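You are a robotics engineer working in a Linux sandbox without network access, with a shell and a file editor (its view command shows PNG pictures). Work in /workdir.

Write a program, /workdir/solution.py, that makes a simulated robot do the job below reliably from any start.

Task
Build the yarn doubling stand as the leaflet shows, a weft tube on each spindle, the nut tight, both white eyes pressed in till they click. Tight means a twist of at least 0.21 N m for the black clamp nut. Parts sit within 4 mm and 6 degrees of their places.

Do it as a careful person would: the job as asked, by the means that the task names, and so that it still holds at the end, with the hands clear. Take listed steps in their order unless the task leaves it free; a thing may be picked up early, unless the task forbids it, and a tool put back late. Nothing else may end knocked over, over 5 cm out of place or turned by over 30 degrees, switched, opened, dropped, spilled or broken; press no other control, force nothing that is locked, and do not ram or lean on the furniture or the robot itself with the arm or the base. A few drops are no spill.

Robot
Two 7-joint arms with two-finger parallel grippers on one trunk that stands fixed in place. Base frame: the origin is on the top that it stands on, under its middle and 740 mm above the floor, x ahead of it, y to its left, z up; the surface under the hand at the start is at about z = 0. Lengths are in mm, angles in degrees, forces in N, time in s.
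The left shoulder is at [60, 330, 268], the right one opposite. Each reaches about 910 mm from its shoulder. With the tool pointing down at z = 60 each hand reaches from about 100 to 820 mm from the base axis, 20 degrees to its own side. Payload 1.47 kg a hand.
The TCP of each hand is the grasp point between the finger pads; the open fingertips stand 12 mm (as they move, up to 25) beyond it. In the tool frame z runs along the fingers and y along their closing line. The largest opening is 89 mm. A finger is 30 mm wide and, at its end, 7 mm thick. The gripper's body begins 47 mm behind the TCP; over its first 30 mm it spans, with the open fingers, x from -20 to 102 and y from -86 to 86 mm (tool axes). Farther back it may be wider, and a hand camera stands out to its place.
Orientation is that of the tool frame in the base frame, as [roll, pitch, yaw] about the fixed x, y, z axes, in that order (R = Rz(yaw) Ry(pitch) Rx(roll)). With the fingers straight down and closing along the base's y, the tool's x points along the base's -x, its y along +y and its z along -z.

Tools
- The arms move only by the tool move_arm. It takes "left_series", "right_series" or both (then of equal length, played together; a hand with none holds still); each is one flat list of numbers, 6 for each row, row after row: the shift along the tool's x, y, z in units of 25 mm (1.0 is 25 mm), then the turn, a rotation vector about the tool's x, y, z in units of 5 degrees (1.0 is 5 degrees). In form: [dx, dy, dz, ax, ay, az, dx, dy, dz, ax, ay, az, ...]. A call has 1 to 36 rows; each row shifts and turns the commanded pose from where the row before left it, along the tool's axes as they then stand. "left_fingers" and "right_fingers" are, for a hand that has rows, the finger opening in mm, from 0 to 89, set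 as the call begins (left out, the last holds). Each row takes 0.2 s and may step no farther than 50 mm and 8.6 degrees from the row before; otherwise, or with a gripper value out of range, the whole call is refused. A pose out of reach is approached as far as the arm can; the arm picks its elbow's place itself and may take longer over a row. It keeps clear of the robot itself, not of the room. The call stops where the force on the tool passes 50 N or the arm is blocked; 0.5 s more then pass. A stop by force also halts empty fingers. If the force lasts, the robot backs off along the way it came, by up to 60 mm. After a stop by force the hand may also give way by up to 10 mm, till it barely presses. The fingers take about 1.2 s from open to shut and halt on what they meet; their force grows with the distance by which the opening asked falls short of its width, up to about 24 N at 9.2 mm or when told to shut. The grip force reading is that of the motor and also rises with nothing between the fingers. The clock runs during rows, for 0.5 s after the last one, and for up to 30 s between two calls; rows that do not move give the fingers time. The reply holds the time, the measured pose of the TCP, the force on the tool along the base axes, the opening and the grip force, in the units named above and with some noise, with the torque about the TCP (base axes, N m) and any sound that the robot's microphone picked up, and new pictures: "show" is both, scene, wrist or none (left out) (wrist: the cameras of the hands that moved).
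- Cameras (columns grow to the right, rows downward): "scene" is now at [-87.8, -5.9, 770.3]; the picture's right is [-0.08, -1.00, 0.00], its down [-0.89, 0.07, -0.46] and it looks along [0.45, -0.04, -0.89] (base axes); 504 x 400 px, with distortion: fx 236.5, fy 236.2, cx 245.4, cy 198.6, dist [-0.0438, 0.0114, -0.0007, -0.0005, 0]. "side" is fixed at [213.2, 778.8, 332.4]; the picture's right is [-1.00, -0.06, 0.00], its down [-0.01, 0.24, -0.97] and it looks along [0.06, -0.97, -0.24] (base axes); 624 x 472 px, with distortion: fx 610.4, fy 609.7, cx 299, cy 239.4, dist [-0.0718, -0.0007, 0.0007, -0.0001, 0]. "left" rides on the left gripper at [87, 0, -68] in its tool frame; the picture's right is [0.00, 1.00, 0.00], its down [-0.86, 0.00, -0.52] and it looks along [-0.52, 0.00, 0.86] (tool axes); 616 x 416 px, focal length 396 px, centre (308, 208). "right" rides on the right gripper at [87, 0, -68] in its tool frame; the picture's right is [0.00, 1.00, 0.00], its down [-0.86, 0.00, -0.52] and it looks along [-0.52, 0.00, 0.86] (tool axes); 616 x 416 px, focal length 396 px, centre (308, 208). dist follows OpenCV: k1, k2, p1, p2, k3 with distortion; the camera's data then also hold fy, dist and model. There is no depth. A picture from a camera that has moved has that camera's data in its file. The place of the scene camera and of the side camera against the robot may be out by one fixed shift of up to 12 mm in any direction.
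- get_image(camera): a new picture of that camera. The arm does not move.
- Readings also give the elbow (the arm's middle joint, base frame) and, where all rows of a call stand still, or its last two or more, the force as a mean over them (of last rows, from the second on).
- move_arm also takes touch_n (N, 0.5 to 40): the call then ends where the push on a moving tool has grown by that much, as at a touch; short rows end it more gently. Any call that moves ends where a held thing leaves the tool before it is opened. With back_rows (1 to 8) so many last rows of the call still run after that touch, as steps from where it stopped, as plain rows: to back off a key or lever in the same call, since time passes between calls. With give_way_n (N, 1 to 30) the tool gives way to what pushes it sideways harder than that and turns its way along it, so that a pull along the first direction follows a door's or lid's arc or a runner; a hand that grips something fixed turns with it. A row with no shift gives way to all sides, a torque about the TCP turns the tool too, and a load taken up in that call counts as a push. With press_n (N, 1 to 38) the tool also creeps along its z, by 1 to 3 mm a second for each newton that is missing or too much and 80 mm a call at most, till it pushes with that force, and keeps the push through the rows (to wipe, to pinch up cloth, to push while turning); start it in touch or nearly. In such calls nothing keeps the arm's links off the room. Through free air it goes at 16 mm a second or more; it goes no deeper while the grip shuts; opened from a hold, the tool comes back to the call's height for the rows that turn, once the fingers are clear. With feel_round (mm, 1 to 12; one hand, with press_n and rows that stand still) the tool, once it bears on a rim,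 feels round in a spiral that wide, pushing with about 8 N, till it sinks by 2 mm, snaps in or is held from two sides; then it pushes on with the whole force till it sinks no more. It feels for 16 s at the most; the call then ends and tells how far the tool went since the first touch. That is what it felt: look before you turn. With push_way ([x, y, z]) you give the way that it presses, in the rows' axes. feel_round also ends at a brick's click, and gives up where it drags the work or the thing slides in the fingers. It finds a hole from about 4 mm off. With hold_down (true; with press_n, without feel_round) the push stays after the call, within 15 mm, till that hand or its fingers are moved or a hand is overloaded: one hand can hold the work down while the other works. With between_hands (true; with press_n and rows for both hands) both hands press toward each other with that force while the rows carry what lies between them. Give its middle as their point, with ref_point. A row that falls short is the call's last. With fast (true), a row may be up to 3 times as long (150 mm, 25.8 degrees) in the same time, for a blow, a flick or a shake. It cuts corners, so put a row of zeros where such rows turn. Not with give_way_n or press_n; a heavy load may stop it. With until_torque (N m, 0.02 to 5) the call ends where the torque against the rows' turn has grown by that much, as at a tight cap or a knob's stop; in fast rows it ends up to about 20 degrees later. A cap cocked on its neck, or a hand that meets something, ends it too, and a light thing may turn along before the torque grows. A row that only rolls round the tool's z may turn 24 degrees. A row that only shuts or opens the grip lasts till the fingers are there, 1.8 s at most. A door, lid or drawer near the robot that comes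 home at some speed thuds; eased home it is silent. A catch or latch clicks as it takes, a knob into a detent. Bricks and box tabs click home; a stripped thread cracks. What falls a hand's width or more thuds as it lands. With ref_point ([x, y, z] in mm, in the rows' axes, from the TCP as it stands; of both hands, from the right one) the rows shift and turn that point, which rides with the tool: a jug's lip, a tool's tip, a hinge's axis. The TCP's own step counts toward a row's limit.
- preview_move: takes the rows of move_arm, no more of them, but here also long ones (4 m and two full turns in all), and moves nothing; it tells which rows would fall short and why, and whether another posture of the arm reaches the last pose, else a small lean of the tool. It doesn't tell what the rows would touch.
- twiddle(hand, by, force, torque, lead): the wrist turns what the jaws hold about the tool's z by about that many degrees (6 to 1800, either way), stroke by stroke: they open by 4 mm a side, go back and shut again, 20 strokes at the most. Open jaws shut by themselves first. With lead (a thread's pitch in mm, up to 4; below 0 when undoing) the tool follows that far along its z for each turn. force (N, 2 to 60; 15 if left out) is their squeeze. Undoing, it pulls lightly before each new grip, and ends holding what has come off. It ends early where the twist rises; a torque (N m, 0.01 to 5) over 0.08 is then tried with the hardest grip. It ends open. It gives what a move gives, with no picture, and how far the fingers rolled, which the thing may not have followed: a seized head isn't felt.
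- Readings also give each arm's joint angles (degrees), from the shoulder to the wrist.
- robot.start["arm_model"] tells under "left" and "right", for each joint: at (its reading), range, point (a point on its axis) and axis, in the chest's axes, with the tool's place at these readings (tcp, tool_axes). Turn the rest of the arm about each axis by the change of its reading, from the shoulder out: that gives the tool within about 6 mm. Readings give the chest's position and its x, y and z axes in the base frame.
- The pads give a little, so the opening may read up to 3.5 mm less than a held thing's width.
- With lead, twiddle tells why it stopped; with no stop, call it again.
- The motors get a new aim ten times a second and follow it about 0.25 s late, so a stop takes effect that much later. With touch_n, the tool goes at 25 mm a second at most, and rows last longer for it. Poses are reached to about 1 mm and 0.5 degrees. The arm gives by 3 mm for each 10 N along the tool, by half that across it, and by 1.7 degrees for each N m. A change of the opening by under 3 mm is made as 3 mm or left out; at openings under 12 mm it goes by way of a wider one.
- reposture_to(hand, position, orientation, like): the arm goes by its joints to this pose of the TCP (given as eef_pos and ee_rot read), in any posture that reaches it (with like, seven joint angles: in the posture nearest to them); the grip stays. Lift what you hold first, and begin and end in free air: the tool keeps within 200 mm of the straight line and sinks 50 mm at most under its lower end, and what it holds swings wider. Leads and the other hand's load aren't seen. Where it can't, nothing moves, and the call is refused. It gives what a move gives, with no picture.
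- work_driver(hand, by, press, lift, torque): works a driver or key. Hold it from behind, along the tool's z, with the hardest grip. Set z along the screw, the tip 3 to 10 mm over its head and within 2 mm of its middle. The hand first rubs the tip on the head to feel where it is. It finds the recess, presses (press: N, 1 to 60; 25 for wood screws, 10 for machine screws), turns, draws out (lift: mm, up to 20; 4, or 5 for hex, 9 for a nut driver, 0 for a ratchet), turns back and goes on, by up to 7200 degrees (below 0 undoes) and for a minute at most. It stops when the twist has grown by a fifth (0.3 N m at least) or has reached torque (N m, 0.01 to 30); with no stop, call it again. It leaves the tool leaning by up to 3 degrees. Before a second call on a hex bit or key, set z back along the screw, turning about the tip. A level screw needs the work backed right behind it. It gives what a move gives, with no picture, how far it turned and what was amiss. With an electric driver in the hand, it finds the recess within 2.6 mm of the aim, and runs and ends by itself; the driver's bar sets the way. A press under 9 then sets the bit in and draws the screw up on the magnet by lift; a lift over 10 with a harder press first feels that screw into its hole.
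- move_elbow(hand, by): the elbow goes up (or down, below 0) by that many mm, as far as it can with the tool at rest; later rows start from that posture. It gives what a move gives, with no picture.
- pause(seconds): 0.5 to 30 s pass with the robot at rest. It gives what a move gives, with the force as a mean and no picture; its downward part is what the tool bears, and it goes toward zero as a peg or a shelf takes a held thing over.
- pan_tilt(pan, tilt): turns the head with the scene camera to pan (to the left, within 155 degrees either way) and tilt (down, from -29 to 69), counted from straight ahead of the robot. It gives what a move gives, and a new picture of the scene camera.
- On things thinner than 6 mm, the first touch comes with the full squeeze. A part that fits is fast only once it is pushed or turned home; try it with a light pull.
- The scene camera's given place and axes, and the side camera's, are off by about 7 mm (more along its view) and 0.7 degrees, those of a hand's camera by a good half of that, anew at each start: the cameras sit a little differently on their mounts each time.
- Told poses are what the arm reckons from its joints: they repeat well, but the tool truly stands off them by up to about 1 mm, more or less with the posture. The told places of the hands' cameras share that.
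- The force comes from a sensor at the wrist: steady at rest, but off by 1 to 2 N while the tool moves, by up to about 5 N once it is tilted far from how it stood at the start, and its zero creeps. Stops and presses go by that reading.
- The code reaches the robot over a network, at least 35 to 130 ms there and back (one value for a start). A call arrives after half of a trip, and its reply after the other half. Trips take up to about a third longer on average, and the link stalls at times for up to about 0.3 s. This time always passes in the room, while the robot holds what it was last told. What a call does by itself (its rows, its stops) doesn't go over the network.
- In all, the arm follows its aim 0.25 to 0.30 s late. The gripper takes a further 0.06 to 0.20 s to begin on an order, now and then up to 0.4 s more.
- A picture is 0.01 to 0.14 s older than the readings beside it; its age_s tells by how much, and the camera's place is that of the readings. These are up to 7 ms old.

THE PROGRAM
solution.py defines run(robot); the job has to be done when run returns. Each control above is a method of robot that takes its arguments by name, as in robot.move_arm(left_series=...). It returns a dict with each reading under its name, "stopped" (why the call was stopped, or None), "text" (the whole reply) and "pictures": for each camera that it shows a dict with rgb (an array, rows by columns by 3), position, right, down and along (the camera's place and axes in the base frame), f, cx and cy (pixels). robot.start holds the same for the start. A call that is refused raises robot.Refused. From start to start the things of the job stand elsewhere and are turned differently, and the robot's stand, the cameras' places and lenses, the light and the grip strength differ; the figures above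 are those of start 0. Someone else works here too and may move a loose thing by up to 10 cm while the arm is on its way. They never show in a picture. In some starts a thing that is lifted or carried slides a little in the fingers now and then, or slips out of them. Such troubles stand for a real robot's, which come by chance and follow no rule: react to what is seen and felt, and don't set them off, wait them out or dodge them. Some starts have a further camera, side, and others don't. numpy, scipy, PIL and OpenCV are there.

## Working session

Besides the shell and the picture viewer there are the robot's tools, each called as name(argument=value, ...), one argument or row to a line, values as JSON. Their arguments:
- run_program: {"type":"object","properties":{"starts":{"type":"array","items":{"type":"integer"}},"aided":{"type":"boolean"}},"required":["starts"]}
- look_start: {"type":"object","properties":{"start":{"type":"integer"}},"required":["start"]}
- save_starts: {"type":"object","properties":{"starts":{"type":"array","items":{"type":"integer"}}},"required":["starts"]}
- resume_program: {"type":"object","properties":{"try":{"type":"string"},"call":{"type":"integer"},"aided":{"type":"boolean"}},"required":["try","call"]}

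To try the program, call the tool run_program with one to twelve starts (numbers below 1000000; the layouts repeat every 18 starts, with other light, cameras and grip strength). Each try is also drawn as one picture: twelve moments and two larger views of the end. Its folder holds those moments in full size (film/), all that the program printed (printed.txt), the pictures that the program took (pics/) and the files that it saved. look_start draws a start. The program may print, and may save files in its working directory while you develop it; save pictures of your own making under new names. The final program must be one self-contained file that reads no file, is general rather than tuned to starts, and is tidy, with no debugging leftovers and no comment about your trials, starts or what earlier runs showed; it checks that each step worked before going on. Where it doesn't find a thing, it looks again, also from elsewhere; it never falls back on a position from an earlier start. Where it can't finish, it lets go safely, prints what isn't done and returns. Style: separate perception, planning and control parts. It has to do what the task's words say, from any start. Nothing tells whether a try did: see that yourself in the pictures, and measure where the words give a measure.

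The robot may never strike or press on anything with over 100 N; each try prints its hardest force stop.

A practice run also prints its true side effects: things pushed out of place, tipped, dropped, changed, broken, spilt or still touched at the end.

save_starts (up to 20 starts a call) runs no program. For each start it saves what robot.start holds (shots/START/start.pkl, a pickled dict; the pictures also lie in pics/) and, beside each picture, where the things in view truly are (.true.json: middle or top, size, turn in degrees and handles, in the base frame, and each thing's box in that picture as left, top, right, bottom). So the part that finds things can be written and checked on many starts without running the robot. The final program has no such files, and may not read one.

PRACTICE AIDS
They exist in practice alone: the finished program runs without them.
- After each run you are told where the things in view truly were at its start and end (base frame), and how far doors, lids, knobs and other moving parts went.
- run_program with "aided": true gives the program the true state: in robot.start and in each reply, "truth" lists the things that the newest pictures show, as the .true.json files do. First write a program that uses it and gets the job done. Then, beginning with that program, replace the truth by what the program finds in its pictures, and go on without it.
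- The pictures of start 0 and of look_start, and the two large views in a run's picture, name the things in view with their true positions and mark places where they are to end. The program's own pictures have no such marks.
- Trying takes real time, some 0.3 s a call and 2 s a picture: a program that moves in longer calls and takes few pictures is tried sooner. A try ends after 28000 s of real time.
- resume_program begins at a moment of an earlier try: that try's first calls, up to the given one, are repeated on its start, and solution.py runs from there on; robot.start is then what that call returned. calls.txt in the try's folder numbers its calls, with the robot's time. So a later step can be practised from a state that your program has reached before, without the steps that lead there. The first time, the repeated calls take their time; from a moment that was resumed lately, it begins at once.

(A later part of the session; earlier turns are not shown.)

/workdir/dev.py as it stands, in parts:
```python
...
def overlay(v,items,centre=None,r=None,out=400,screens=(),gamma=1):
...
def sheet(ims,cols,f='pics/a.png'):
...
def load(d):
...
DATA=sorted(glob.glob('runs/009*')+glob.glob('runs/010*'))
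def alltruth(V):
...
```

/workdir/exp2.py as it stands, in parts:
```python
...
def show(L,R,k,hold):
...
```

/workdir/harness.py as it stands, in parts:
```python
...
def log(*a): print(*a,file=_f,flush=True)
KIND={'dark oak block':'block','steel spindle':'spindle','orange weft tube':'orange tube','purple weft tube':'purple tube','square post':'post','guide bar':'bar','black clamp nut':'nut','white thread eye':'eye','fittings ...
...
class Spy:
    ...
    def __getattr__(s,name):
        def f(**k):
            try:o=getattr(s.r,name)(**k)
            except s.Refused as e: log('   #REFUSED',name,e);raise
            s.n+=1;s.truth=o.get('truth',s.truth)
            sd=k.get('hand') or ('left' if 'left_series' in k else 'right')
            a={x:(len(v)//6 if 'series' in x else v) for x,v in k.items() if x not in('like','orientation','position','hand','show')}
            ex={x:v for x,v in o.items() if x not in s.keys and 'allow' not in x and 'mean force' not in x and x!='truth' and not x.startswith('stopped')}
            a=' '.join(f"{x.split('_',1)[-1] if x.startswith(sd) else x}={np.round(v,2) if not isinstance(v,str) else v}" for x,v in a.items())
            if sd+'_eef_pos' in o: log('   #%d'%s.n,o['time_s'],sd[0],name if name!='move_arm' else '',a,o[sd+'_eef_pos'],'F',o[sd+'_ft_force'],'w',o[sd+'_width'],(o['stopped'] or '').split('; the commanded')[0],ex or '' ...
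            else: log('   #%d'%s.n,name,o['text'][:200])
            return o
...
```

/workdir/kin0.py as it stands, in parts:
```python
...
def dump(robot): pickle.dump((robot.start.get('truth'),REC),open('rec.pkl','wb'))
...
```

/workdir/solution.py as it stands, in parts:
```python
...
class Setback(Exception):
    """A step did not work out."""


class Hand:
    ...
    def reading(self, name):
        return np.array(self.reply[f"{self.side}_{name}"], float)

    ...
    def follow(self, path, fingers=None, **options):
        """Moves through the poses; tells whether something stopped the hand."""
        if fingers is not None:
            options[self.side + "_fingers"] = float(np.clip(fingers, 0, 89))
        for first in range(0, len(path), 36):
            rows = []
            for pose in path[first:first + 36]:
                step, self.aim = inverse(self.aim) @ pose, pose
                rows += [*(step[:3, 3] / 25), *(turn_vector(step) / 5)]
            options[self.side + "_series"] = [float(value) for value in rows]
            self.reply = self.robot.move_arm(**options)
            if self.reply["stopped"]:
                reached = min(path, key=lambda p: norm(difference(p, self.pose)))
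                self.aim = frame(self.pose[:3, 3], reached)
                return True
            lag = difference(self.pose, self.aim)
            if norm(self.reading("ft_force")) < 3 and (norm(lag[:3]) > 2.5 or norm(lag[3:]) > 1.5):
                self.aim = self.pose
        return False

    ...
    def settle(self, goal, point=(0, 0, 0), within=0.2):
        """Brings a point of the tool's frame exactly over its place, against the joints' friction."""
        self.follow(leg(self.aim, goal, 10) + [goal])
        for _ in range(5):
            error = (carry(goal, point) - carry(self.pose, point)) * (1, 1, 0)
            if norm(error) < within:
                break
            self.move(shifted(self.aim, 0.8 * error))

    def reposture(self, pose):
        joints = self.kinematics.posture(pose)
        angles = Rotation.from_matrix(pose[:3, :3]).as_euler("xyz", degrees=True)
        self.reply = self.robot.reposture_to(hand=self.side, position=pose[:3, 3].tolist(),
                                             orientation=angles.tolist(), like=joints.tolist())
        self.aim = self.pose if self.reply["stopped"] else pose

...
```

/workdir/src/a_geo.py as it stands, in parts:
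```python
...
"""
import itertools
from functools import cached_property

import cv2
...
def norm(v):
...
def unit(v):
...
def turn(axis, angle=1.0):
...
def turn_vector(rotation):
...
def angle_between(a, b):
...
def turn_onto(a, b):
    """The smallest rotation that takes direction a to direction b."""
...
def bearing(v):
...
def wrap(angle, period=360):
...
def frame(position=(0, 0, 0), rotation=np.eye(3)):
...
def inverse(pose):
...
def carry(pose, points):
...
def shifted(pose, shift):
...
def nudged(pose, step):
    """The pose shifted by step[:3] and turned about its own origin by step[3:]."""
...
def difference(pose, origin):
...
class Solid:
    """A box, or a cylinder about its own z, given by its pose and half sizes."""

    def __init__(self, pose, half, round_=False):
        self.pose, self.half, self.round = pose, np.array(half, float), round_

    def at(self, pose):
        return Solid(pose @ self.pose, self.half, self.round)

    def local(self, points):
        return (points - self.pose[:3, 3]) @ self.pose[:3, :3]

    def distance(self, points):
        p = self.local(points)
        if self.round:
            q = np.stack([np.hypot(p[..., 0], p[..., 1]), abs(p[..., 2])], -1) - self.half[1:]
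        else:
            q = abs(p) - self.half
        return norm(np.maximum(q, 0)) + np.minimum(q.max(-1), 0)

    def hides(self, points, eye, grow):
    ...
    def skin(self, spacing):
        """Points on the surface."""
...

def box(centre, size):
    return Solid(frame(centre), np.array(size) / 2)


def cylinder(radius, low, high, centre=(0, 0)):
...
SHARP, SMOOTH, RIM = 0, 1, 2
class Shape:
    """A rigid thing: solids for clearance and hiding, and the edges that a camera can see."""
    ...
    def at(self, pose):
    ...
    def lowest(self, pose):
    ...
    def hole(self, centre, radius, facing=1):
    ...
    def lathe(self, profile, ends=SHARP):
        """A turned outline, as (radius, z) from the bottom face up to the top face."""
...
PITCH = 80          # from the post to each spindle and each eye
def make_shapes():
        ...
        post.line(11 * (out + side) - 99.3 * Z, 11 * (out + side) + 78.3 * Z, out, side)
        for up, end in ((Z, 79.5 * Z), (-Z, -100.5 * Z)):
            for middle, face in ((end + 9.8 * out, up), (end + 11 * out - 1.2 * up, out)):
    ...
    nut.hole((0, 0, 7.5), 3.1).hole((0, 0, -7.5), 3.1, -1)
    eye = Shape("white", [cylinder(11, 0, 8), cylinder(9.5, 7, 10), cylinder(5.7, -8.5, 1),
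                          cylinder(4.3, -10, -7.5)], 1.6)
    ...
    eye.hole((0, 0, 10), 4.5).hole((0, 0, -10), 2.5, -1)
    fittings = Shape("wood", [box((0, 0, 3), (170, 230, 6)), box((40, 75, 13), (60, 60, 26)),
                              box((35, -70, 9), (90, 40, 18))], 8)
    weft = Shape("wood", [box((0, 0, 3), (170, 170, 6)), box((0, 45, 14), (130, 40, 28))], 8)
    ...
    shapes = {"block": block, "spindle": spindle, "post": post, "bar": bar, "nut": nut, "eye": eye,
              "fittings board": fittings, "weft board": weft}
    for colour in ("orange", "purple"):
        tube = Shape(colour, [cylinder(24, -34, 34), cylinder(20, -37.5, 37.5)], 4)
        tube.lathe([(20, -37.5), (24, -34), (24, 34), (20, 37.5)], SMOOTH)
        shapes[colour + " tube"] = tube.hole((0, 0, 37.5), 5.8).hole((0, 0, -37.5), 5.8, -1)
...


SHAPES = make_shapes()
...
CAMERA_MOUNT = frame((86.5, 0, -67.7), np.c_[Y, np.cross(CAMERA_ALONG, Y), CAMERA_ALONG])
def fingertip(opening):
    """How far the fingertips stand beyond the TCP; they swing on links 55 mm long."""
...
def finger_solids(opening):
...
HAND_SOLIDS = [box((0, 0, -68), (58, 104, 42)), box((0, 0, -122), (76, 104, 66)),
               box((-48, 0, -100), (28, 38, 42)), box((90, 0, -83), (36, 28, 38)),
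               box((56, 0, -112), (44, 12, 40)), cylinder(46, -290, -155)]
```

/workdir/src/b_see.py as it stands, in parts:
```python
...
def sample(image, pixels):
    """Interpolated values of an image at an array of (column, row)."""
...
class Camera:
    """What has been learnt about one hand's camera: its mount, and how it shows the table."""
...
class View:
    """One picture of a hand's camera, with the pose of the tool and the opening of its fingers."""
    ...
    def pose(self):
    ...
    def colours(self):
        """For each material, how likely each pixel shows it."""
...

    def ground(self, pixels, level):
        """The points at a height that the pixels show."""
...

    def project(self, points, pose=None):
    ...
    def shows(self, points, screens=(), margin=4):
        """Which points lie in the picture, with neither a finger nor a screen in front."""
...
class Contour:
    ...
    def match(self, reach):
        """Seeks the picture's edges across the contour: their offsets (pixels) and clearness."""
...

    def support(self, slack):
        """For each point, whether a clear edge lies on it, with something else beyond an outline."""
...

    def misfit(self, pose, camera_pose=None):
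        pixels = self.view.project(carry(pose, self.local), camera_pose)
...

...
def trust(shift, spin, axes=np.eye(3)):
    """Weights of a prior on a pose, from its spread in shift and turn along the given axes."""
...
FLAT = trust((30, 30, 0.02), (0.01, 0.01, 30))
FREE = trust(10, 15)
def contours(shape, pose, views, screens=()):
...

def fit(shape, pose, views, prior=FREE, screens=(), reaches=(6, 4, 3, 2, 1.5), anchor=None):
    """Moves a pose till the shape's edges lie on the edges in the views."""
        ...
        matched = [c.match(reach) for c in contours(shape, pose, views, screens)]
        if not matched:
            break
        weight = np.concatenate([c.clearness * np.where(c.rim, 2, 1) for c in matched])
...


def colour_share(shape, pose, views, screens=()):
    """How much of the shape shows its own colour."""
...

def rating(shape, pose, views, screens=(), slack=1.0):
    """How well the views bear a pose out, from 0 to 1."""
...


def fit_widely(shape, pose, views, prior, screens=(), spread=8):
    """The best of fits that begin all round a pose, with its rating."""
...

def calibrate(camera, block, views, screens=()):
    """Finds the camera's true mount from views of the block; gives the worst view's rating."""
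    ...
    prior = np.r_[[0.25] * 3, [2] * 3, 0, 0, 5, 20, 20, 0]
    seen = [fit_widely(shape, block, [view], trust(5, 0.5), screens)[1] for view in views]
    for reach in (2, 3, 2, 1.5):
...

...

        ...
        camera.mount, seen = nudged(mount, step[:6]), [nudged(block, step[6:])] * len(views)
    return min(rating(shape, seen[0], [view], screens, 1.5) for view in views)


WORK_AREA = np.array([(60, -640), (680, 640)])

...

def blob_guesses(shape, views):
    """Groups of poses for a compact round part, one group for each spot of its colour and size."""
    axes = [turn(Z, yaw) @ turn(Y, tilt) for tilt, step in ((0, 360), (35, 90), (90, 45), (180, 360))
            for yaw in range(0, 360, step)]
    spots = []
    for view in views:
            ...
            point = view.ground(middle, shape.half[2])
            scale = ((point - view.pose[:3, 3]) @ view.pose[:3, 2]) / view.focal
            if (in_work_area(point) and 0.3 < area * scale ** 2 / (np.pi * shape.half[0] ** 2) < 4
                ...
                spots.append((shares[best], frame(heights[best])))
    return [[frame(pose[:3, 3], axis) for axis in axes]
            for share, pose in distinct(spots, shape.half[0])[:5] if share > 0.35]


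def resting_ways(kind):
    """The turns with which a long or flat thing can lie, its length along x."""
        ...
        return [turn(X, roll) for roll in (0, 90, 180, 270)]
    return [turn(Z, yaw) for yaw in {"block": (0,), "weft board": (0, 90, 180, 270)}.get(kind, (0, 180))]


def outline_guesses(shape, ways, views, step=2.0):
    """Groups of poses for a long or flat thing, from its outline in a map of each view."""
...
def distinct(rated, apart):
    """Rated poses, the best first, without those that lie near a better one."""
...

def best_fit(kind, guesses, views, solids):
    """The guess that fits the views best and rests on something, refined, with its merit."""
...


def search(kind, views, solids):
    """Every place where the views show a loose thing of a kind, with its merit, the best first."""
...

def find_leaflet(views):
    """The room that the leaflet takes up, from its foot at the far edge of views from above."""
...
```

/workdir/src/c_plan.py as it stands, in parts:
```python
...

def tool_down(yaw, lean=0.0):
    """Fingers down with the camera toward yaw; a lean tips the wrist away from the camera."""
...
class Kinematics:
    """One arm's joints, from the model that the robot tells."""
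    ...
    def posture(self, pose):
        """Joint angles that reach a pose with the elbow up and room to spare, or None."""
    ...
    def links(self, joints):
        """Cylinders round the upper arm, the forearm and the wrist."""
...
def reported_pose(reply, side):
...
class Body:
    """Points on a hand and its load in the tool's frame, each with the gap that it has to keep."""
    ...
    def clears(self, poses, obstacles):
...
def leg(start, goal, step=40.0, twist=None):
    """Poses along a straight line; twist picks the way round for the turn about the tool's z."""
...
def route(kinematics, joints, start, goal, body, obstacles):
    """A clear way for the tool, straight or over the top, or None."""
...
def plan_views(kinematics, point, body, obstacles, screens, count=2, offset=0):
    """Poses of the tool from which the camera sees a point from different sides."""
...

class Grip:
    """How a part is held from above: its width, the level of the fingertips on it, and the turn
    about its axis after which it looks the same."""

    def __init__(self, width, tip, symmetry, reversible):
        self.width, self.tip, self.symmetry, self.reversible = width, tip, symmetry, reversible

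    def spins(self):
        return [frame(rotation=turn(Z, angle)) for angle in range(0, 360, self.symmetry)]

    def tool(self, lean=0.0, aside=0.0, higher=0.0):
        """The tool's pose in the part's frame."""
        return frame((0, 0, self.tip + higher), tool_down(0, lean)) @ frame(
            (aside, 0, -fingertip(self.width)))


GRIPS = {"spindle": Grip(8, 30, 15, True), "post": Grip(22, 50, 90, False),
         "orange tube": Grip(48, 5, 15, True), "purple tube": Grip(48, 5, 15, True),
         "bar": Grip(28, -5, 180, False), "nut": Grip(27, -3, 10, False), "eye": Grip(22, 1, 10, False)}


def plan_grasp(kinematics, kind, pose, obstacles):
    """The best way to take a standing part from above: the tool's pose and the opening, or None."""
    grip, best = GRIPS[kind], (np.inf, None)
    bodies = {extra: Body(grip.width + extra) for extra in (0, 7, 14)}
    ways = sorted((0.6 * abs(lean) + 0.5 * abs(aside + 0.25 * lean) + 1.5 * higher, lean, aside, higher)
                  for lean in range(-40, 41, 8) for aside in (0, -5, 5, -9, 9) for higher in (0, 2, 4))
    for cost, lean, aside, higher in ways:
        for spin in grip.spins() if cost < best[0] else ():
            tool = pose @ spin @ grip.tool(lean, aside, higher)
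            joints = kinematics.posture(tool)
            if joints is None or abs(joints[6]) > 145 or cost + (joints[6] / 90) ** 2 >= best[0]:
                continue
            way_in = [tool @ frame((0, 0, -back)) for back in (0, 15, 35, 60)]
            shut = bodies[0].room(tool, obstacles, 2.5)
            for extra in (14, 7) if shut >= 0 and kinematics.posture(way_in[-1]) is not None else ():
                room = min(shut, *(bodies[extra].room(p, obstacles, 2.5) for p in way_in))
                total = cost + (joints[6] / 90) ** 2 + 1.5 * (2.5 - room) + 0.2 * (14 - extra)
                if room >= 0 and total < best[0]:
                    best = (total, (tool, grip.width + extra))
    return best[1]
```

```bash
cd /workdir && cat > t3.py <<'E'
exec(open('dev.py').read())
from collections import defaultdict
TABLE=box((300,0,-50),(2000,2000,100));OFF=defaultdict(list);RES={}
for d in DATA[int(sys.argv[1])::2]:
    V=load(d);tr=alltruth(V);o=[];t0=time.time()
    for tag in sorted(set(v.tag for v in V if v.tag.startswith('see'))):
        S=[v for v in V if v.tag==tag];k=tag[4:].rstrip('2')
        i=min((i for i,x in enumerate(tr) if x[0]==k),key=lambda i:norm(S[0].project(tr[i][1][:3,3])-S[0].centre))
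        _,T,tl=tr[i];sol=[TABLE,cylinder(62,0,330,(60,330)),cylinder(62,0,330,(60,-330))]+[s for j,(kk,P,_) in enumerate(tr) if j!=i for s in SHAPES[kk].at(P)]
        if k in('post','spindle'): r=[fit_widely(SHAPES[k],T,S,trust(3,1),sol,2)]
        else: r=[x for x in search(k,S,sol) if norm(x[1][:3,3]-T[:3,3])<20]
        if not r: o.append(k[:3]+' NONE');continue
        m,P=r[0];a=angle_between(P[:3,2],Z);RES[d,tag]=P
        if 'tube' in k:a=min(a,180-a)
        o.append('%s %.2f/%.1f'%(k[:3],m,norm(P[:3,3]-T[:3,3]))+('!%.0f(%d)'%(a,tl) if abs(a-tl)>2 else ''))
        for c in contours(SHAPES[k],P,S,sol):
            c.match(3);mm=c.offset*norm(carry(P,c.local)-c.view.pose[:3,3])/396
            for l,x,ol,cl in zip(c.local,mm,c.outline,c.clearness):
                if k not in('bar','post'):OFF[k[-4:],round(float(np.hypot(*l[:2])),1),int(np.sign(l[2]*P[2,2])),bool(ol)].append((x,cl))
    print(d[-2:],'|'.join(o).replace('0.','.'),'%.0fs'%(time.time()-t0),flush=True)
pickle.dump(RES,open('res%s.pkl'%sys.argv[1],'wb'))
if sys.argv[1]=='0':
  for k,x in sorted(OFF.items()):
    if len(x)>100:print(k,len(x),np.median(x,0))
E
python t3.py 0 > o0.txt & python t3.py 1 >o1.txt; wait; cat o1.txt o0.txt
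```

```text
19 bar .86/.9|eye .48/.3|eye .47/.9!3(0)|nut .82/.7|ora .15/5.5!36(10)|pos .62/.8|pur .61/1.5|spi .72/2.1|spi .73/2.0 9s
21 bar .88/.8|eye .50/.9|eye .39/.8|nut .72/1.4|ora .57/1.1|pos .71/1.4|pur .53/1.2|spi .61/.8|spi .68/.7 7s
23 bar .90/.3|eye .58/.6|eye .57/.7|nut .63/1.0|ora .54/.9|pos .82/.5|pur .57/1.7|spi .60/.8|spi .66/.9 7s
29 bar .84/.3|eye .33/.3|eye .61/.3|nut .68/.3|ora .60/.9|pos .72/.6|pur .54/.5|spi .76/.7|spi .74/.4 8s
33 bar .79/.7|eye NONE|eye .17/6.8!74(90)|nut .76/1.1|ora .10/5.9!88(11)|pos .82/1.1|pur .54/1.0|spi .69/.7|spi .69/.4 7s
35 bar .60/2.8|eye .30/3.1!6(0)|eye .43/2.0|nut .40/3.8!11(0)|ora .09/6.4!81(10)|pos .77/1.6|pur .61/.6|spi .75/.8|spi .74/.9 8s
18 bar .94/.6|eye .45/.5|eye .65/.3|nut .85/.3|ora .13/6.4!35(10)|pos .83/.9|pur .12/11.6!39(12)|spi .68/1.0|spi .72/.8 9s
20 bar .86/.5|eye .58/.3|eye .67/.2|nut .71/.5|ora .56/.5|pos .75/.4|pur .46/2.0!2(0)|spi .75/.9|spi .73/.1 9s
22 bar .87/.5|eye .59/.6|eye .70/1.0!2(0)|nut .88/1.4|ora .59/.7|pos .85/1.3|pur .57/.7|spi .73/.7|spi .65/.6 8s
26 bar .78/.6|eye .61/.9!2(0)|eye .65/.9|nut .70/.4|ora .55/.8|pos .75/.5|pur .52/1.1|spi .74/.4|spi .76/.4 8s
32 bar .83/.6|eye .69/.5|eye .65/.5|nut .67/.7|ora .57/.8|pos .76/.7|pur .10/3.5!36(11)|spi .59/.8|spi .50/.3 9s
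34 bar .28/9.6!2(0)|eye .50/1.4!3(0)|eye .34/.5!2(0)|nut .73/.8|ora .58/1.5|pos .69/.8|pur .51/1.7|spi .72/2.3|spi .73/2.6 9s
('eye', 4.5, 1, False) 374 [0.19 0.95]
('eye', 9.5, 1, False) 584 [0.05 0.94]
('eye', 9.5, 1, True) 121 [-0.05  0.98]
('eye', 11.0, 0, True) 459 [-0.41  0.96]
('eye', 11.0, 1, True) 585 [-0.17  0.97]
('ndle', 2.8, 1, False) 379 [0.02 0.93]
('ndle', 4.0, -1, True) 436 [-0.06  0.79]
('ndle', 4.0, 1, True) 868 [-0.03  0.92]
('nut', 3.1, 1, False) 160 [0.13 0.95]
('nut', 13.7, -1, True) 270 [0.   0.89]
('nut', 13.7, 1, False) 180 [0.02 0.8 ]
('nut', 13.7, 1, True) 390 [0.01 0.93]
('tube', 5.8, 1, False) 368 [0.05 0.97]
('tube', 24.0, -1, True) 752 [0.25 0.77]
('tube', 24.0, 1, True) 812 [0.36 0.9 ]
```

```bash
cd /workdir && cat > t2.py <<'E'
exec(open('dev.py').read())
RES={**pickle.load(open('res0.pkl','rb')),**pickle.load(open('res1.pkl','rb'))};ims=[]
for st,tag in ((21,'eye2'),(29,'eye'),(33,'eye'),(33,'eye2'),(18,'eye'),(22,'eye'),(23,'orange tube'),(34,'bar'),(34,'eye2')):
    d=[d for d in DATA if d.endswith(str(st))][0];V=load(d);S=[v for v in V if v.tag=='see '+tag];sh=SHAPES[tag.rstrip('2')]
    P=RES.get((d,'see '+tag))
    for v in S: ims.append(overlay(v,[(sh,P)] if P is not None else [],P[:3,3] if P is not None else v.ground(v.centre,16),sh.reach*1.25,260))
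sheet(ims,6)
E
python t2.py
```

```text
(no output)
```

View /workdir/pics/a.png

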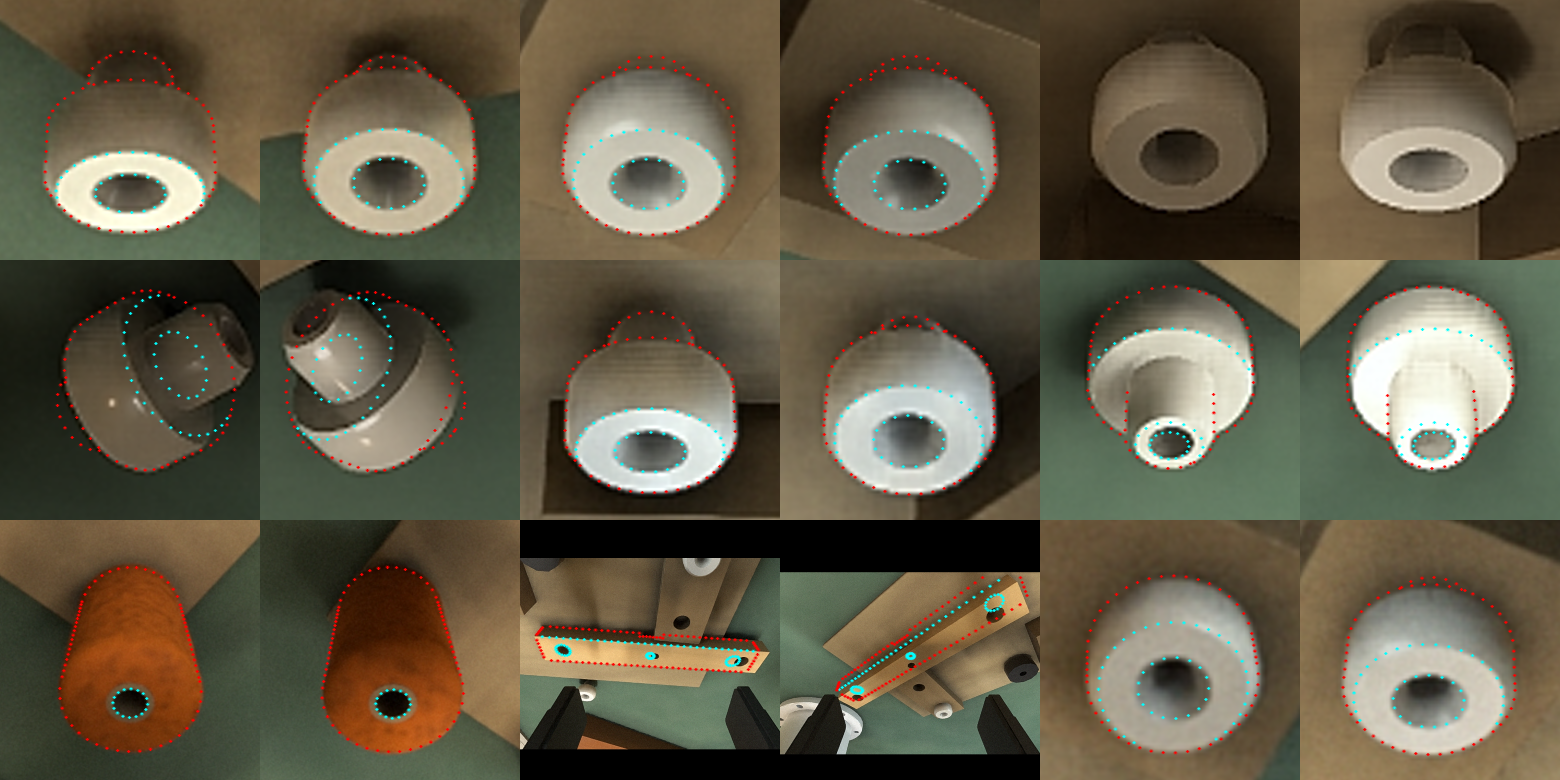

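```bash
cd /workdir && python - <<'E'
s=open('src/a_geo.py').read()
a=s.index('    eye = Shape(');b=s.index('    fittings = Shape')
s=s[:a]+'''    eye = Shape("white", [cylinder(10.8, 0, 8), cylinder(9.5, 7, 10), cylinder(5.7, -8.5, 1),
                          cylinder(4.3, -10, -7.5)], 1.6)
    eye.lathe([(4.3, -10), (5.7, -8.5), (5.7, 0), (10.5, 0), (11, 7.5), (9.5, 10)])
    eye.hole((0, 0, 10), 4.7).hole((0, 0, -10), 2.7, -1)
'''+s[b:]
s=s.replace("tube.lathe([(20, -37.5), (24, -34), (24, 34), (20, 37.5)], SMOOTH)","tube.lathe([(20, -37.5), (24.2, -34), (24.2, 34), (20, 37.5)], SMOOTH)")
open('src/a_geo.py','w').write(s)
s=open('src/b_see.py').read()
a=s.index('    def support(self');b=s.index('    def misfit')
s=s[:a]+s[b:]
a=s.index('def fit(shape');b=s.index('        if not matched:\n            break')
s=s[:a]+'''def fit(shape, pose, views, prior=FREE, screens=(), doubt=3.0):
    """Moves a pose, which may be out by doubt, till the shape's edges lie on those in the views."""
    anchor = pose
    widest = doubt / min(view.pixel_size(pose[:3, 3]) for view in views)
    for reach in np.geomspace(max(widest, 2), 1.5, 4 + int(widest / 5)):
        matched = [c.match(reach) for c in contours(shape, pose, views, screens)]
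'''+s[b:]
s=s.replace('''    def ground(self''','''    def pixel_size(self, point):
        return max((point - self.pose[:3, 3]) @ self.pose[:3, 2], 100) / self.focal

    def ground(self''')
s=s.replace("scale = ((point - view.pose[:3, 3]) @ view.pose[:3, 2]) / view.focal","scale = view.pixel_size(point)")
a=s.index('def rating');b=s.index('def calibrate')
s=s[:a]+'''def colour_rating(shape, pose, views, screens):
    """Whether the shape's colour fills it and ends at its outline, from 0 to 1."""
    alike = {"white": ("white", "black"), "wood": (), "steel": ()}.get(shape.colour, (shape.colour,))
    beyond = [0.0]
    for contour in contours(shape, pose, views, screens):
        same = sum(contour.view.colours[colour] for colour in alike) * contour.view.clear
        beyond.extend(sample(same, contour.pixels + 5 * contour.normal)[contour.outline])
    return min(1, colour_share(shape, pose, views, screens) / 0.75) * (1 - 0.7 * np.mean(beyond))


def rating(shape, pose, views, screens=()):
    """How well the edges in the views bear a pose out, from 0 to 1."""
    support, weight, share = [0.0], [1e-6], 0.0
    for contour in contours(shape, pose, views, screens):
        contour.match(2.5)
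        support.extend(contour.clearness / (1 + (contour.offset / 1.4) ** 4))
        weight.extend(1 + contour.rim)
        share += contour.share
    return np.average(support, weights=weight) * min(1, 2.5 * share)


def fit_widely(shape, pose, views, prior, screens, doubt):
    """The best of fits that begin all round a pose, with its rating."""
    fits = [fit(shape, shifted(pose, (x, y, 0)), views, prior, screens, doubt)
            for x, y in itertools.product((-doubt, 0, doubt), repeat=2)]
    return max(((rating(shape, p, views, screens), p) for p in fits), key=lambda item: item[0])


'''+s[b:]
s=s.replace("trust(5, 0.5), screens)[1]","trust(5, 0.5), screens, 6)[1]").replace("[view], screens, 1.5) for view","[view], screens) for view")
s=s.replace('''    axes = [turn(Z, yaw) @ turn(Y, tilt) for tilt, step in ((0, 360), (35, 90), (90, 45), (180, 360))
            for yaw in range(0, 360, step)]
    spots = []''','''    spots = []''')
s=s.replace('''    return [[frame(pose[:3, 3], axis) for axis in axes]
            for share, pose in distinct(spots, shape.half[0])[:5] if share > 0.35]''','''    return [tumbled(shape, pose) for share, pose in distinct(spots, shape.half[0])[:6] if share > 0.3]''')
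s=s.replace('''def blob_guesses''','''def tumbled(shape, pose):
    """The ways in which a compact round part may stand, lean or lie at the same spot."""
    middle = shape.skin.mean(0)
    return [frame(carry(pose, middle), turn(Z, yaw) @ turn(Y, tilt)) @ frame(-middle)
            for tilt, step in ((0, 360), (30, 90), (85, 30), (180, 360)) for yaw in range(0, 360, step)]


def blob_guesses''')
a=s.index('def best_fit');b=s.index('def find_leaflet')
s=s[:a]+'''def best_fit(kind, guesses, views, solids, doubt):
    """The guess that fits the views best and rests on something, refined, with its merit."""
    shape, prior, rated = SHAPES[kind], FREE if kind in GRIPS else FLAT, []
    near = [s for s in solids if s.distance(guesses[0][:3, 3]) < shape.reach + 150]
    views = [v for v in views if v.shows(carry(guesses[0], shape.skin[::9])).any()] or views
    for guess in guesses:
        pose = fit(shape, guess, views, prior, near, doubt)
        gap = min(solid.distance(carry(pose, shape.skin)).min() for solid in near or solids)
        rated.append((rating(shape, pose, views, near) - 0.03 * np.clip(abs(gap) - 1.5, 0, 8), pose))
    return max(rated, key=lambda item: item[0])


def search(kind, views, solids):
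    """Every place where the views show a loose thing of a kind, with its merit, the best first."""
    shape, rated = SHAPES[kind], []
    if shape.reach < 50:
        groups = blob_guesses(shape, views)
    else:
        groups = outline_guesses(shape, resting_ways(kind), views)
    for group in groups:
        merit, pose = best_fit(kind, group, views, solids, min(12, 0.4 * shape.reach))
        rated.append((merit * colour_rating(shape, pose, views, solids), pose))
    return distinct(rated, 15)


'''+s[b:]
open('src/b_see.py','w').write(s)
s=open('t3.py').read()
s=s.replace("else: r=[x for x in search(k,S,sol) if norm(x[1][:3,3]-T[:3,3])<20]","""else:
            G=shifted(T,np.random.uniform(-2.5,2.5,3));r=[best_fit(k,[G]+(tumbled(SHAPES[k],G) if k!='bar' else []),S,sol,5)]""")
s=s.replace("if abs(a-tl)>2 else ''))","if abs(a-tl)>2 else '')+(str((P-T)[:3,3].round(1)) if norm((P-T)[:3,3])>1.9 else ''))").replace("sys.argv[1]=='0'","0")
open('t3.py','w').write(s)
E
python t3.py 0 > o0.txt & python t3.py 1 >o1.txt; wait; cat o1.txt o0.txt;python t1.py 0 > o0.txt & python t1.py 1 >o1.txt; wait; cat o0.txt o1.txt | grep -E '^(18|19|29|33|34|35)'
```

```text
19 bar .93/.9|eye .86/.4|eye .85/.8|nut .84/.7|ora .80/1.8|pos .66/.8|pur .80/1.6|spi .77/2.0[ 1.  -1.7  . ]|spi .76/2.0[ .2 -2.  -. ] 5s
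21 bar .91/.8|eye .86/1.3|eye .91/.9|nut .80/1.4|ora .74/1.0|pos .75/1.5|pur .75/1.1|spi .69/.8|spi .74/.7 5s
23 bar .92/.3|eye .79/.6|eye .76/.6|nut .85/1.0|ora .75/1.0|pos .84/.5|pur .75/1.5|spi .67/.8|spi .71/.9 5s
29 bar .89/.3|eye .62/.3|eye .89/.5|nut .72/.3|ora .83/.8|pos .72/.6|pur .75/.5|spi .80/.7|spi .76/.4 5s
33 bar .91/.7|eye .87/1.5|eye .75/.8|nut .78/1.1|ora .78/.5|pos .83/1.1|pur .75/.8|spi .75/.7|spi .75/.4 5s
35 bar .72/2.7[-.4 -.9 -2.6]|eye .56/3.5[-.6 -1.7 -3. ]|eye .69/1.9|nut .52/2.4[-1.3  .1 -2. ]|ora .82/.8|pos .81/2.5[ .3 -.1 -2.5]|pur .82/.7|spi .81/.8|spi .77/.9 5s
18 bar .96/.6|eye .92/.6|eye .81/.3|nut .88/.3|ora .79/1.1|pos .81/.9|pur .77/.4|spi .72/1.0|spi .76/.8 6s
20 bar .90/.5|eye .76/.3|eye .74/.3|nut .76/.5|ora .80/.4|pos .73/.4|pur .72/1.1|spi .80/.9|spi .78/.1 6s
22 bar .92/.5|eye .81/.7|eye .81/.7|nut .90/1.5|ora .79/.8|pos .83/1.3|pur .74/.6|spi .76/.7|spi .67/.6 5s
26 bar .84/.6|eye .76/.7|eye .73/.7|nut .76/.5|ora .79/.6|pos .78/.5|pur .75/1.0|spi .80/.3|spi .78/.3 5s
32 bar .90/.6|eye .84/.7|eye .81/.7|nut .78/.7|ora .77/.6|pos .83/.7|pur .64/.6|spi .67/1.1|spi .57/.3 5s
34 bar .87/.6|eye .89/1.3|eye .62/.7|nut .81/.8|ora .77/1.6|pos .71/.7|pur .71/1.6|spi .75/2.3[ .3  .7 -2.2]|spi .75/2.6[ .5  .4 -2.5] 5s
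18 bloc .97/0 (.24)|oran .81/1|purp .85/0|fitt .83/1 (.21)|weft .83/1 (.53)|bar .95/1 (.18)|nut .92/0 (.36)|eye .90/1 .83/1 (.44) 26s
34 bloc .86/1 (.08)|oran .67/2|purp .79/2!153|fitt .73/1 (.31)|weft .70/1 (.32)|bar .90/1 (.32)|nut .87/1!11 (.17)|eye .81/1 .52/31 (.32) 25s
19 bloc .79/1|oran .80/2|purp .81/1|fitt .69/1 (.29)|weft .86/1 (.33)|bar .84/2 (.15)|nut .88/2 (.23)|eye .80/1 .78/2 (.31) 27s
29 bloc .51/1 (.21)|oran .75/1|purp .76/1 (.25)|fitt .74/0 (.33)|weft .81/1 (.42)|bar .90/1 (.40)|nut .89/1 (.31)|eye .81/1 .79/9 (.28) 27s
33 bloc .96/0 (.14)|oran .80/1|purp .73/1|fitt .79/2 (.36)|weft .80/1 (.28)|bar .88/1 (.15)|nut .86/1 (.25)|eye .80/1 .55/5!-21 (.40) 25s
35 bloc .57/0|oran .83/1 (.17)|purp .70/1|fitt .65/2 (.30)|weft .74/0 (.41)|bar .71/2 (.27)|nut .60/1 (.28)|eye .67/1!10 .60/4!-7 (.34) 27s
```

```bash
cd /workdir && grep -B2 -A1 twiddle runs/008_start4/log.txt | grep -v -e view -e TRUTH -e '^--' | cut -c1-330; grep snap runs/008_start4/log.txt | cut -c1-200; python -c "
import pickle;s=pickle.load(open('shots/4/start.pkl','rb'));print(s['arm_model']['left']['range'],list(s))"
```

```text
inhand [-0.09 -0.03  0.07  0.05 -0.52 -0.  ]
   #93 622.4 r twiddle by=1080 lead=1.0 torque=0.3 force=15 [302.7, -34.1, 236.8] F [-0.3, 0.0, 0.3] w 42.0  {'fingers rolled': 1080.0, 'strokes': 7} |T [-0.01, -0.04, -0.01] [-179.5, -0.2, -127.7] [ -6 -28  50 132  22  68 160]
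, tilt: [-1.8, 59.4]
   #95 685.1 r twiddle by=1080 lead=1.0 torque=0.3 force=15 [301.8, -34.8, 234.7] F [-0.3, -0.3, 0.0] w 42.0  {'fingers rolled': 920.0, 'strokes': 6} |T [0.05, -0.05, -0.02] [-179.7, -0.6, -148.2] [-14 -32  56 131  28  71 175]
, tilt: [-1.8, 59.4]
   #97 721.0 r twiddle by=1080 lead=1.0 torque=0.3 force=15 [302.2, -34.8, 234.3] F [-0.4, 0.2, 0.2] w 42.0 the twist at the wrist rose to the torque asked for {'fingers rolled': 196.0, 'strokes': 4} |T [-0.04, -0.06, -0.01] [179.0, 0.2, 0.1] [ 16 -19  31 132  10  66  42]
, tilt: [-1.8, 59.4]
   #99 734.6 r twiddle by=1080 lead=1.0 torque=0.3 force=15 [302.2, -34.9, 234.2] F [-0.4, -0.1, 0.0] w 39.2 the twist at the wrist rose to the torque asked for {'fingers rolled': 2.0, 'strokes': 2} |T [0.02, -0.07, -0.01] [179.2, 0.3, -9.3] [ 15 -20  32 132  11  66  50]
, tilt: [-1.8, 59.4]
   #172 844.4 r  series=1 [260.4, 36.9, 235.5] F [-4.0, 3.8, 14.5] w 0.0  {'heard': 'snap'} |T [0.08, 0.08, -0.03] [-179.6, -0.3, 16.6] [ 11 -16  46 127  12  64  34]
[[-175.0, 175.0], [-116.0, 118.0], [-175.0, 175.0], [-3.0, 181.0], [-175.0, 175.0], [-95.0, 178.0], [-175.0, 175.0]] ['stopped', 'text', 'time_s', 'left_eef_pos', 'left_ee_rot', 'left_ft_force', 'left_ft_torque', 'left_width', 'left_grip_force', 'left_joint angles', 'left_elbow', 'right_eef_pos', 'right_ee_rot', 'right_ft_force', 'right_ft_torque', 'right_width', 'right_grip_force', 'right_joint angles', 'right_elbow', 'chest position', 'chest axes', 'head pan, tilt', 'pictures', 'arm_model']
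```

```bash
cd /workdir && python - <<'E'
s=open('src/a_geo.py').read()
s=s.replace('''    """A box, or a cylinder about its own z, given by its pose and half sizes."""

    def __init__(self, pose, half, round_=False):
        self.pose, self.half, self.round = pose, np.array(half, float), round_

    def at(self, pose):
        return Solid(pose @ self.pose, self.half, self.round)
''','''    """A box, or a cylinder about its own z: its pose, half sizes and upright bores (x, radius)."""

    def __init__(self, pose, half, round_=False, bores=()):
        self.pose, self.half, self.round, self.bores = pose, np.array(half, float), round_, bores

    def at(self, pose):
        return Solid(pose @ self.pose, self.half, self.round, self.bores)
''')
s=s.replace('''        return norm(np.maximum(q, 0)) + np.minimum(q.max(-1), 0)
''','''        distance = norm(np.maximum(q, 0)) + np.minimum(q.max(-1), 0)
        for x, radius in self.bores:
            distance = np.maximum(distance, radius - np.hypot(p[..., 0] - x, p[..., 1]))
        return distance
''')
s=s.replace('''def box(centre, size):
    return Solid(frame(centre), np.array(size) / 2)''','''def box(centre, size, bores=()):
    return Solid(frame(centre), np.array(size) / 2, bores=bores)''')
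s=s.replace("box((35, -70, 9), (90, 40, 18))","box((35, -70, 9), (90, 40, 18), ((-25, 6.6), (25, 6.6)))")
s=s.replace("import itertools\n","import itertools\nfrom collections import namedtuple\n")
open('src/a_geo.py','w').write(s)

s=open('src/b_see.py').read()
a=s.index('def calibrate');b=s.index('WORK_AREA =')
s=s[:a]+'''def calibrate(camera, block, stations):
    """Finds the camera's true mount from views of the block, taken as the tool rolls at each
    station; gives the block's pose and the worst view's rating."""
    shape, step = SHAPES["block"], np.zeros((1 + len(stations), 6))
    prior = np.array([[0.25] * 3 + [2] * 3] + [[0, 0, 3, 10, 10, 0]] * len(stations))
    views = [(index, view) for index, station in enumerate(stations, 1) for view in station]
    seen = [fit_widely(shape, block, [view], trust(5, 0.5), (), 6)[1] for _, view in views]
    for reach in (2, 3, 2, 1.5):
        matched = [(index, c.match(reach)) for pose, (index, view) in zip(seen, views)
                   for c in contours(shape, pose, [view])]

        def misfit(x):
            x = x.reshape(step.shape)
            mount = nudged(CAMERA_MOUNT, x[0])
            return np.concatenate([(x * prior).ravel()] + [
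                c.misfit(nudged(block, x[index]), c.view.tool @ mount)
                * c.clearness / (1 + (c.offset / (0.4 * reach)) ** 2) for index, c in matched])

        step = least_squares(misfit, step.ravel(), max_nfev=8).x.reshape(step.shape)
        camera.mount = nudged(CAMERA_MOUNT, step[0])
        seen = [nudged(block, step[index]) for index, _ in views]
    return seen[-1], min(rating(shape, pose, [view]) for pose, (_, view) in zip(seen, views))


'''+s[b:]
open('src/b_see.py','w').write(s)

s=open('src/c_plan.py').read()
s=s.replace('''def tool_down(yaw''','''class Thing:
    """A thing on the table; once built in, it moves with the block."""

    def __init__(self, kind, pose):
        self.kind, self.shape, self.pose, self.built = kind, SHAPES[kind], pose, False

    def neck(self):
        """The point to look at: the middle, or near the top of what stands tall."""
        axis = self.pose[:3, 2]
        return self.pose[:3, 3] + axis * axis[2] * max(0, self.shape.half[2] - 25)


class Scene:
    """What is known to be on the table."""

    def __init__(self, shoulders):
        self.things = []
        self.fixtures = [box((300, 0, -50), (2000, 2000, 100)), cylinder(50, 0, 800)] + [
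            cylinder(62, 0, 330, shoulder[:2]) for shoulder in shoulders]

    def solids(self, *without):
        return self.fixtures + [solid for thing in self.things if thing not in without
                                for solid in thing.shape.at(thing.pose)]

    def loose(self, kind):
        return [thing for thing in self.things if thing.kind == kind and not thing.built]

    def missing(self, kind):
        return (2 if kind in ("spindle", "eye") else 1) - sum(t.kind == kind for t in self.things)

    def forget(self, *things):
        self.things = [thing for thing in self.things if thing not in things]

    def move_stand(self, block, pose):
        if pose[:3, 0] @ block.pose[:3, 0] < 0:
            pose = pose @ frame(rotation=turn(Z, 180))
        change = pose @ inverse(block.pose)
        for thing in self.things:
            if thing.built:
                thing.pose = change @ thing.pose


# A part's place: the kind of part that carries it, the height of its middle over that one's, how
# far it slides in, and by how much it may stop short, to be screwed or pressed home afterwards.
Seat = namedtuple("Seat", "base height depth proud")
SEATS = {"spindle": Seat("block", 55, 22, 0), "post": Seat("block", 95.5, 22, 0),
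         "orange tube": Seat("spindle", -0.5, 98, 0), "purple tube": Seat("spindle", -0.5, 98, 0),
         "bar": Seat("post", 82.5, 21, 0), "nut": Seat("bar", 15.5, 10, 5.7),
         "eye": Seat("bar", 8, 10, 3)}
HOLDERS = {"spindle": ("weft board", ((-40, 45, 68), (40, 45, 68))),
           "post": ("fittings board", ((40, 75, 108.5),))}


def level(pose):
    return frame(pose[:3, 3], turn_onto(pose[:3, 2], Z) @ pose[:3, :3])


def seat_pose(kind, base, along):
    """Where a part ends up: upright, straight under the place where it first meets its base."""
    seat = SEATS[kind]
    rise = seat.depth - SHAPES[kind].half[2]
    return shifted(level(base.pose @ frame((along, 0, seat.height + rise))), -rise * Z)


def tool_down(yaw''',1)
s=s[:s.index('class Grip:')]+'''class Grip:
    """How a part is held from above: its width, the level of the fingertips on it, and the turn
    about its axis after which it looks the same."""

    def __init__(self, width, tip, symmetry):
        self.width, self.tip, self.symmetry = width, tip, symmetry

    def spins(self):
        return [frame(rotation=turn(Z, angle)) for angle in range(0, 360, self.symmetry)]

    def tool(self, lean=0.0, aside=0.0, higher=0.0):
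        """The tool's pose in the part's frame."""
        return frame((0, 0, self.tip + higher), tool_down(0, lean)) @ frame(
            (aside, 0, -fingertip(self.width)))


GRIPS = {"spindle": Grip(8, 30, 15), "post": Grip(22, 50, 90), "bar": Grip(28, -5, 180),
         "orange tube": Grip(48, 5, 15), "purple tube": Grip(48, 5, 15),
         "nut": Grip(27, -2.5, 10), "eye": Grip(22, 1, 10)}

# How a part is held so that its top stays free for the other hand: the width there, and the level
# that the fingers stay under.
LOW_GRIPS = {"spindle": (8, 12), "post": (22, 15), "orange tube": (48, 0), "purple tube": (48, 0),
             "bar": (28, -28), "nut": (27, -0.5), "eye": (11.4, -1.2)}

Grasp = namedtuple("Grasp", "tool width opening")       # the tool's pose is in the part's frame


def top_grasps(kind):
    """Ways to take a standing part by its top: cost, the tool's pose in its frame, width."""
    grip = GRIPS[kind]
    asides = (0, -5, 5, -9, 9) + ((-18, 18, -28, 28) if kind == "bar" else ())
    for lean, aside, higher in itertools.product(range(-40, 41, 8), asides, (0, 2, 4)):
        cost, tool = 0.6 * abs(lean) + 0.5 * abs(aside + 0.25 * lean), grip.tool(lean, aside, higher)
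        yield from ((cost + 1.5 * higher, spin @ tool, grip.width) for spin in grip.spins())


def low_grasps(kind, pose):
    """Ways to take a part that lies or stands on its head, to hand it over."""
    axes = frame(rotation=turn(Y, 90 if kind == "bar" else 0))
    for angle, lean in itertools.product(range(0, 360, min(GRIPS[kind].symmetry, 90)),
                                         range(60, 301, 10)):
        width, limit = LOW_GRIPS[kind]
        width = 16 if kind == "bar" and angle % 180 else width
        tool = frame(rotation=tool_down(angle, lean)) @ frame(
            (0, 0, min(width / 2 - 1.2, 6) - fingertip(width)))
        slant = (pose @ axes @ tool)[2, :3]
        if slant[2] < -0.7:
            pad = carry(tool, box((0, 0, fingertip(width) - 20), (30, 0, 40)).skin(1))
            top = pad[norm(pad[:, :2]) < SHAPES[kind].half[1], 2].max()
            cost = 20 * norm(slant[:2]) + 20 * abs(slant[1]) + 0.4 * abs(wrap(lean, 90))
            yield cost, axes @ shifted(tool, (limit - top) * Z), width


def plan_grasp(kinematics, pose, ways, obstacles):
    """The best of the ways to take a part that the hand has room and reach for, or None."""
    best, least, body = None, np.inf, cache(Body)
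    for cost, local, width in sorted(ways, key=lambda way: way[0]):
        if cost >= least:
            break
        tool = pose @ local
        joints = kinematics.posture(tool)
        if joints is None or abs(joints[6]) > 145 or cost + (joints[6] / 90) ** 2 >= least:
            continue
        way_in = [tool @ frame((0, 0, -back)) for back in (0, 15, 35, 60)]
        shut = body(width).room(tool, obstacles, 2.5)
        for extra in (14, 7) if shut >= 0 and kinematics.posture(way_in[-1]) is not None else ():
            room = min(shut, *(body(width + extra).room(p, obstacles, 2.5) for p in way_in))
            total = cost + (joints[6] / 90) ** 2 + 1.5 * (2.5 - room) + 0.2 * (14 - extra)
            if room >= 0 and total < least:
                best, least = Grasp(local, width, width + extra), total
    return best


def plan_placing(kinematics, kind, hold, body, place, above, obstacles):
    """The turn about its axis with which a held part is best lowered to a place, or None."""
    ways = []
    for spin in GRIPS[kind].spins():
        tool = place @ spin @ inverse(hold)
        low, high = (kinematics.posture(shifted(tool, up * Z)) for up in (0, above))
        if low is not None and high is not None and body.clears([tool], obstacles):
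            ways.append((abs(low[6]) + abs(low[4]) + abs(low[5] - 60), spin))
    return min(ways, key=lambda way: way[0])[1] if ways else None


def plan_handover(giver, taker, kind, hold, opening):
    """Where the giver holds a part out, high between the arms, and the taker's grasp, or None."""
    grip, ways = GRIPS[kind], []
    middle = (giver.shoulder + taker.shoulder) / 2 + (330, 0, 110)
    taking = grip.tool(higher=max(0, LOW_GRIPS[kind][1] + 4 - grip.tip))

    def easiest(kinematics, part, tool):
        rated = []
        for spin in grip.spins():
            near, far = (kinematics.posture(part @ spin @ tool @ frame((0, 0, -back)))
                         for back in (0, 80))
            if near is not None and far is not None and min(near[5], far[5]) > 15:
                rated.append((abs(near[4]) + abs(near[6]), spin @ tool))
        return sorted(rated, key=lambda way: way[0])[:12]

    for rise, roll in itertools.product((0, 30, 60, 90), (0, 90) if kind == "bar" else (0,)):
        toward = bearing(taker.shoulder - giver.shoulder)
        part = frame(middle, turn(Z, toward) @ turn(Y, 90 - rise) @ turn(Z, roll))
        ways += [(a + b, part @ give, part @ take) for (a, give), (b, take) in itertools.product(
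            easiest(giver, part, inverse(hold)), easiest(taker, part, taking))]
    body = Body(grip.width + 14)
    for _, give, take in sorted(ways, key=lambda way: way[0]):
        if body.clears([take], [s.at(give) for s in finger_solids(opening + 14) + HAND_SOLIDS]):
            return give, Grasp(inverse(give @ hold) @ take, grip.width, grip.width + 14)
    return None


def free_spots(kinematics, obstacles, size):
    """Places on the table with room round them and in easy reach, the best first."""
    spots = np.array([kinematics.shoulder * (1, 1, 0) + turn(Z, heading) @ X * radius
                      for heading in range(-60, 61, 5) for radius in range(260, 401, 20)])
    room = np.min([solid.distance(spots + 3 * Z) for solid in obstacles[1:]], 0) - size
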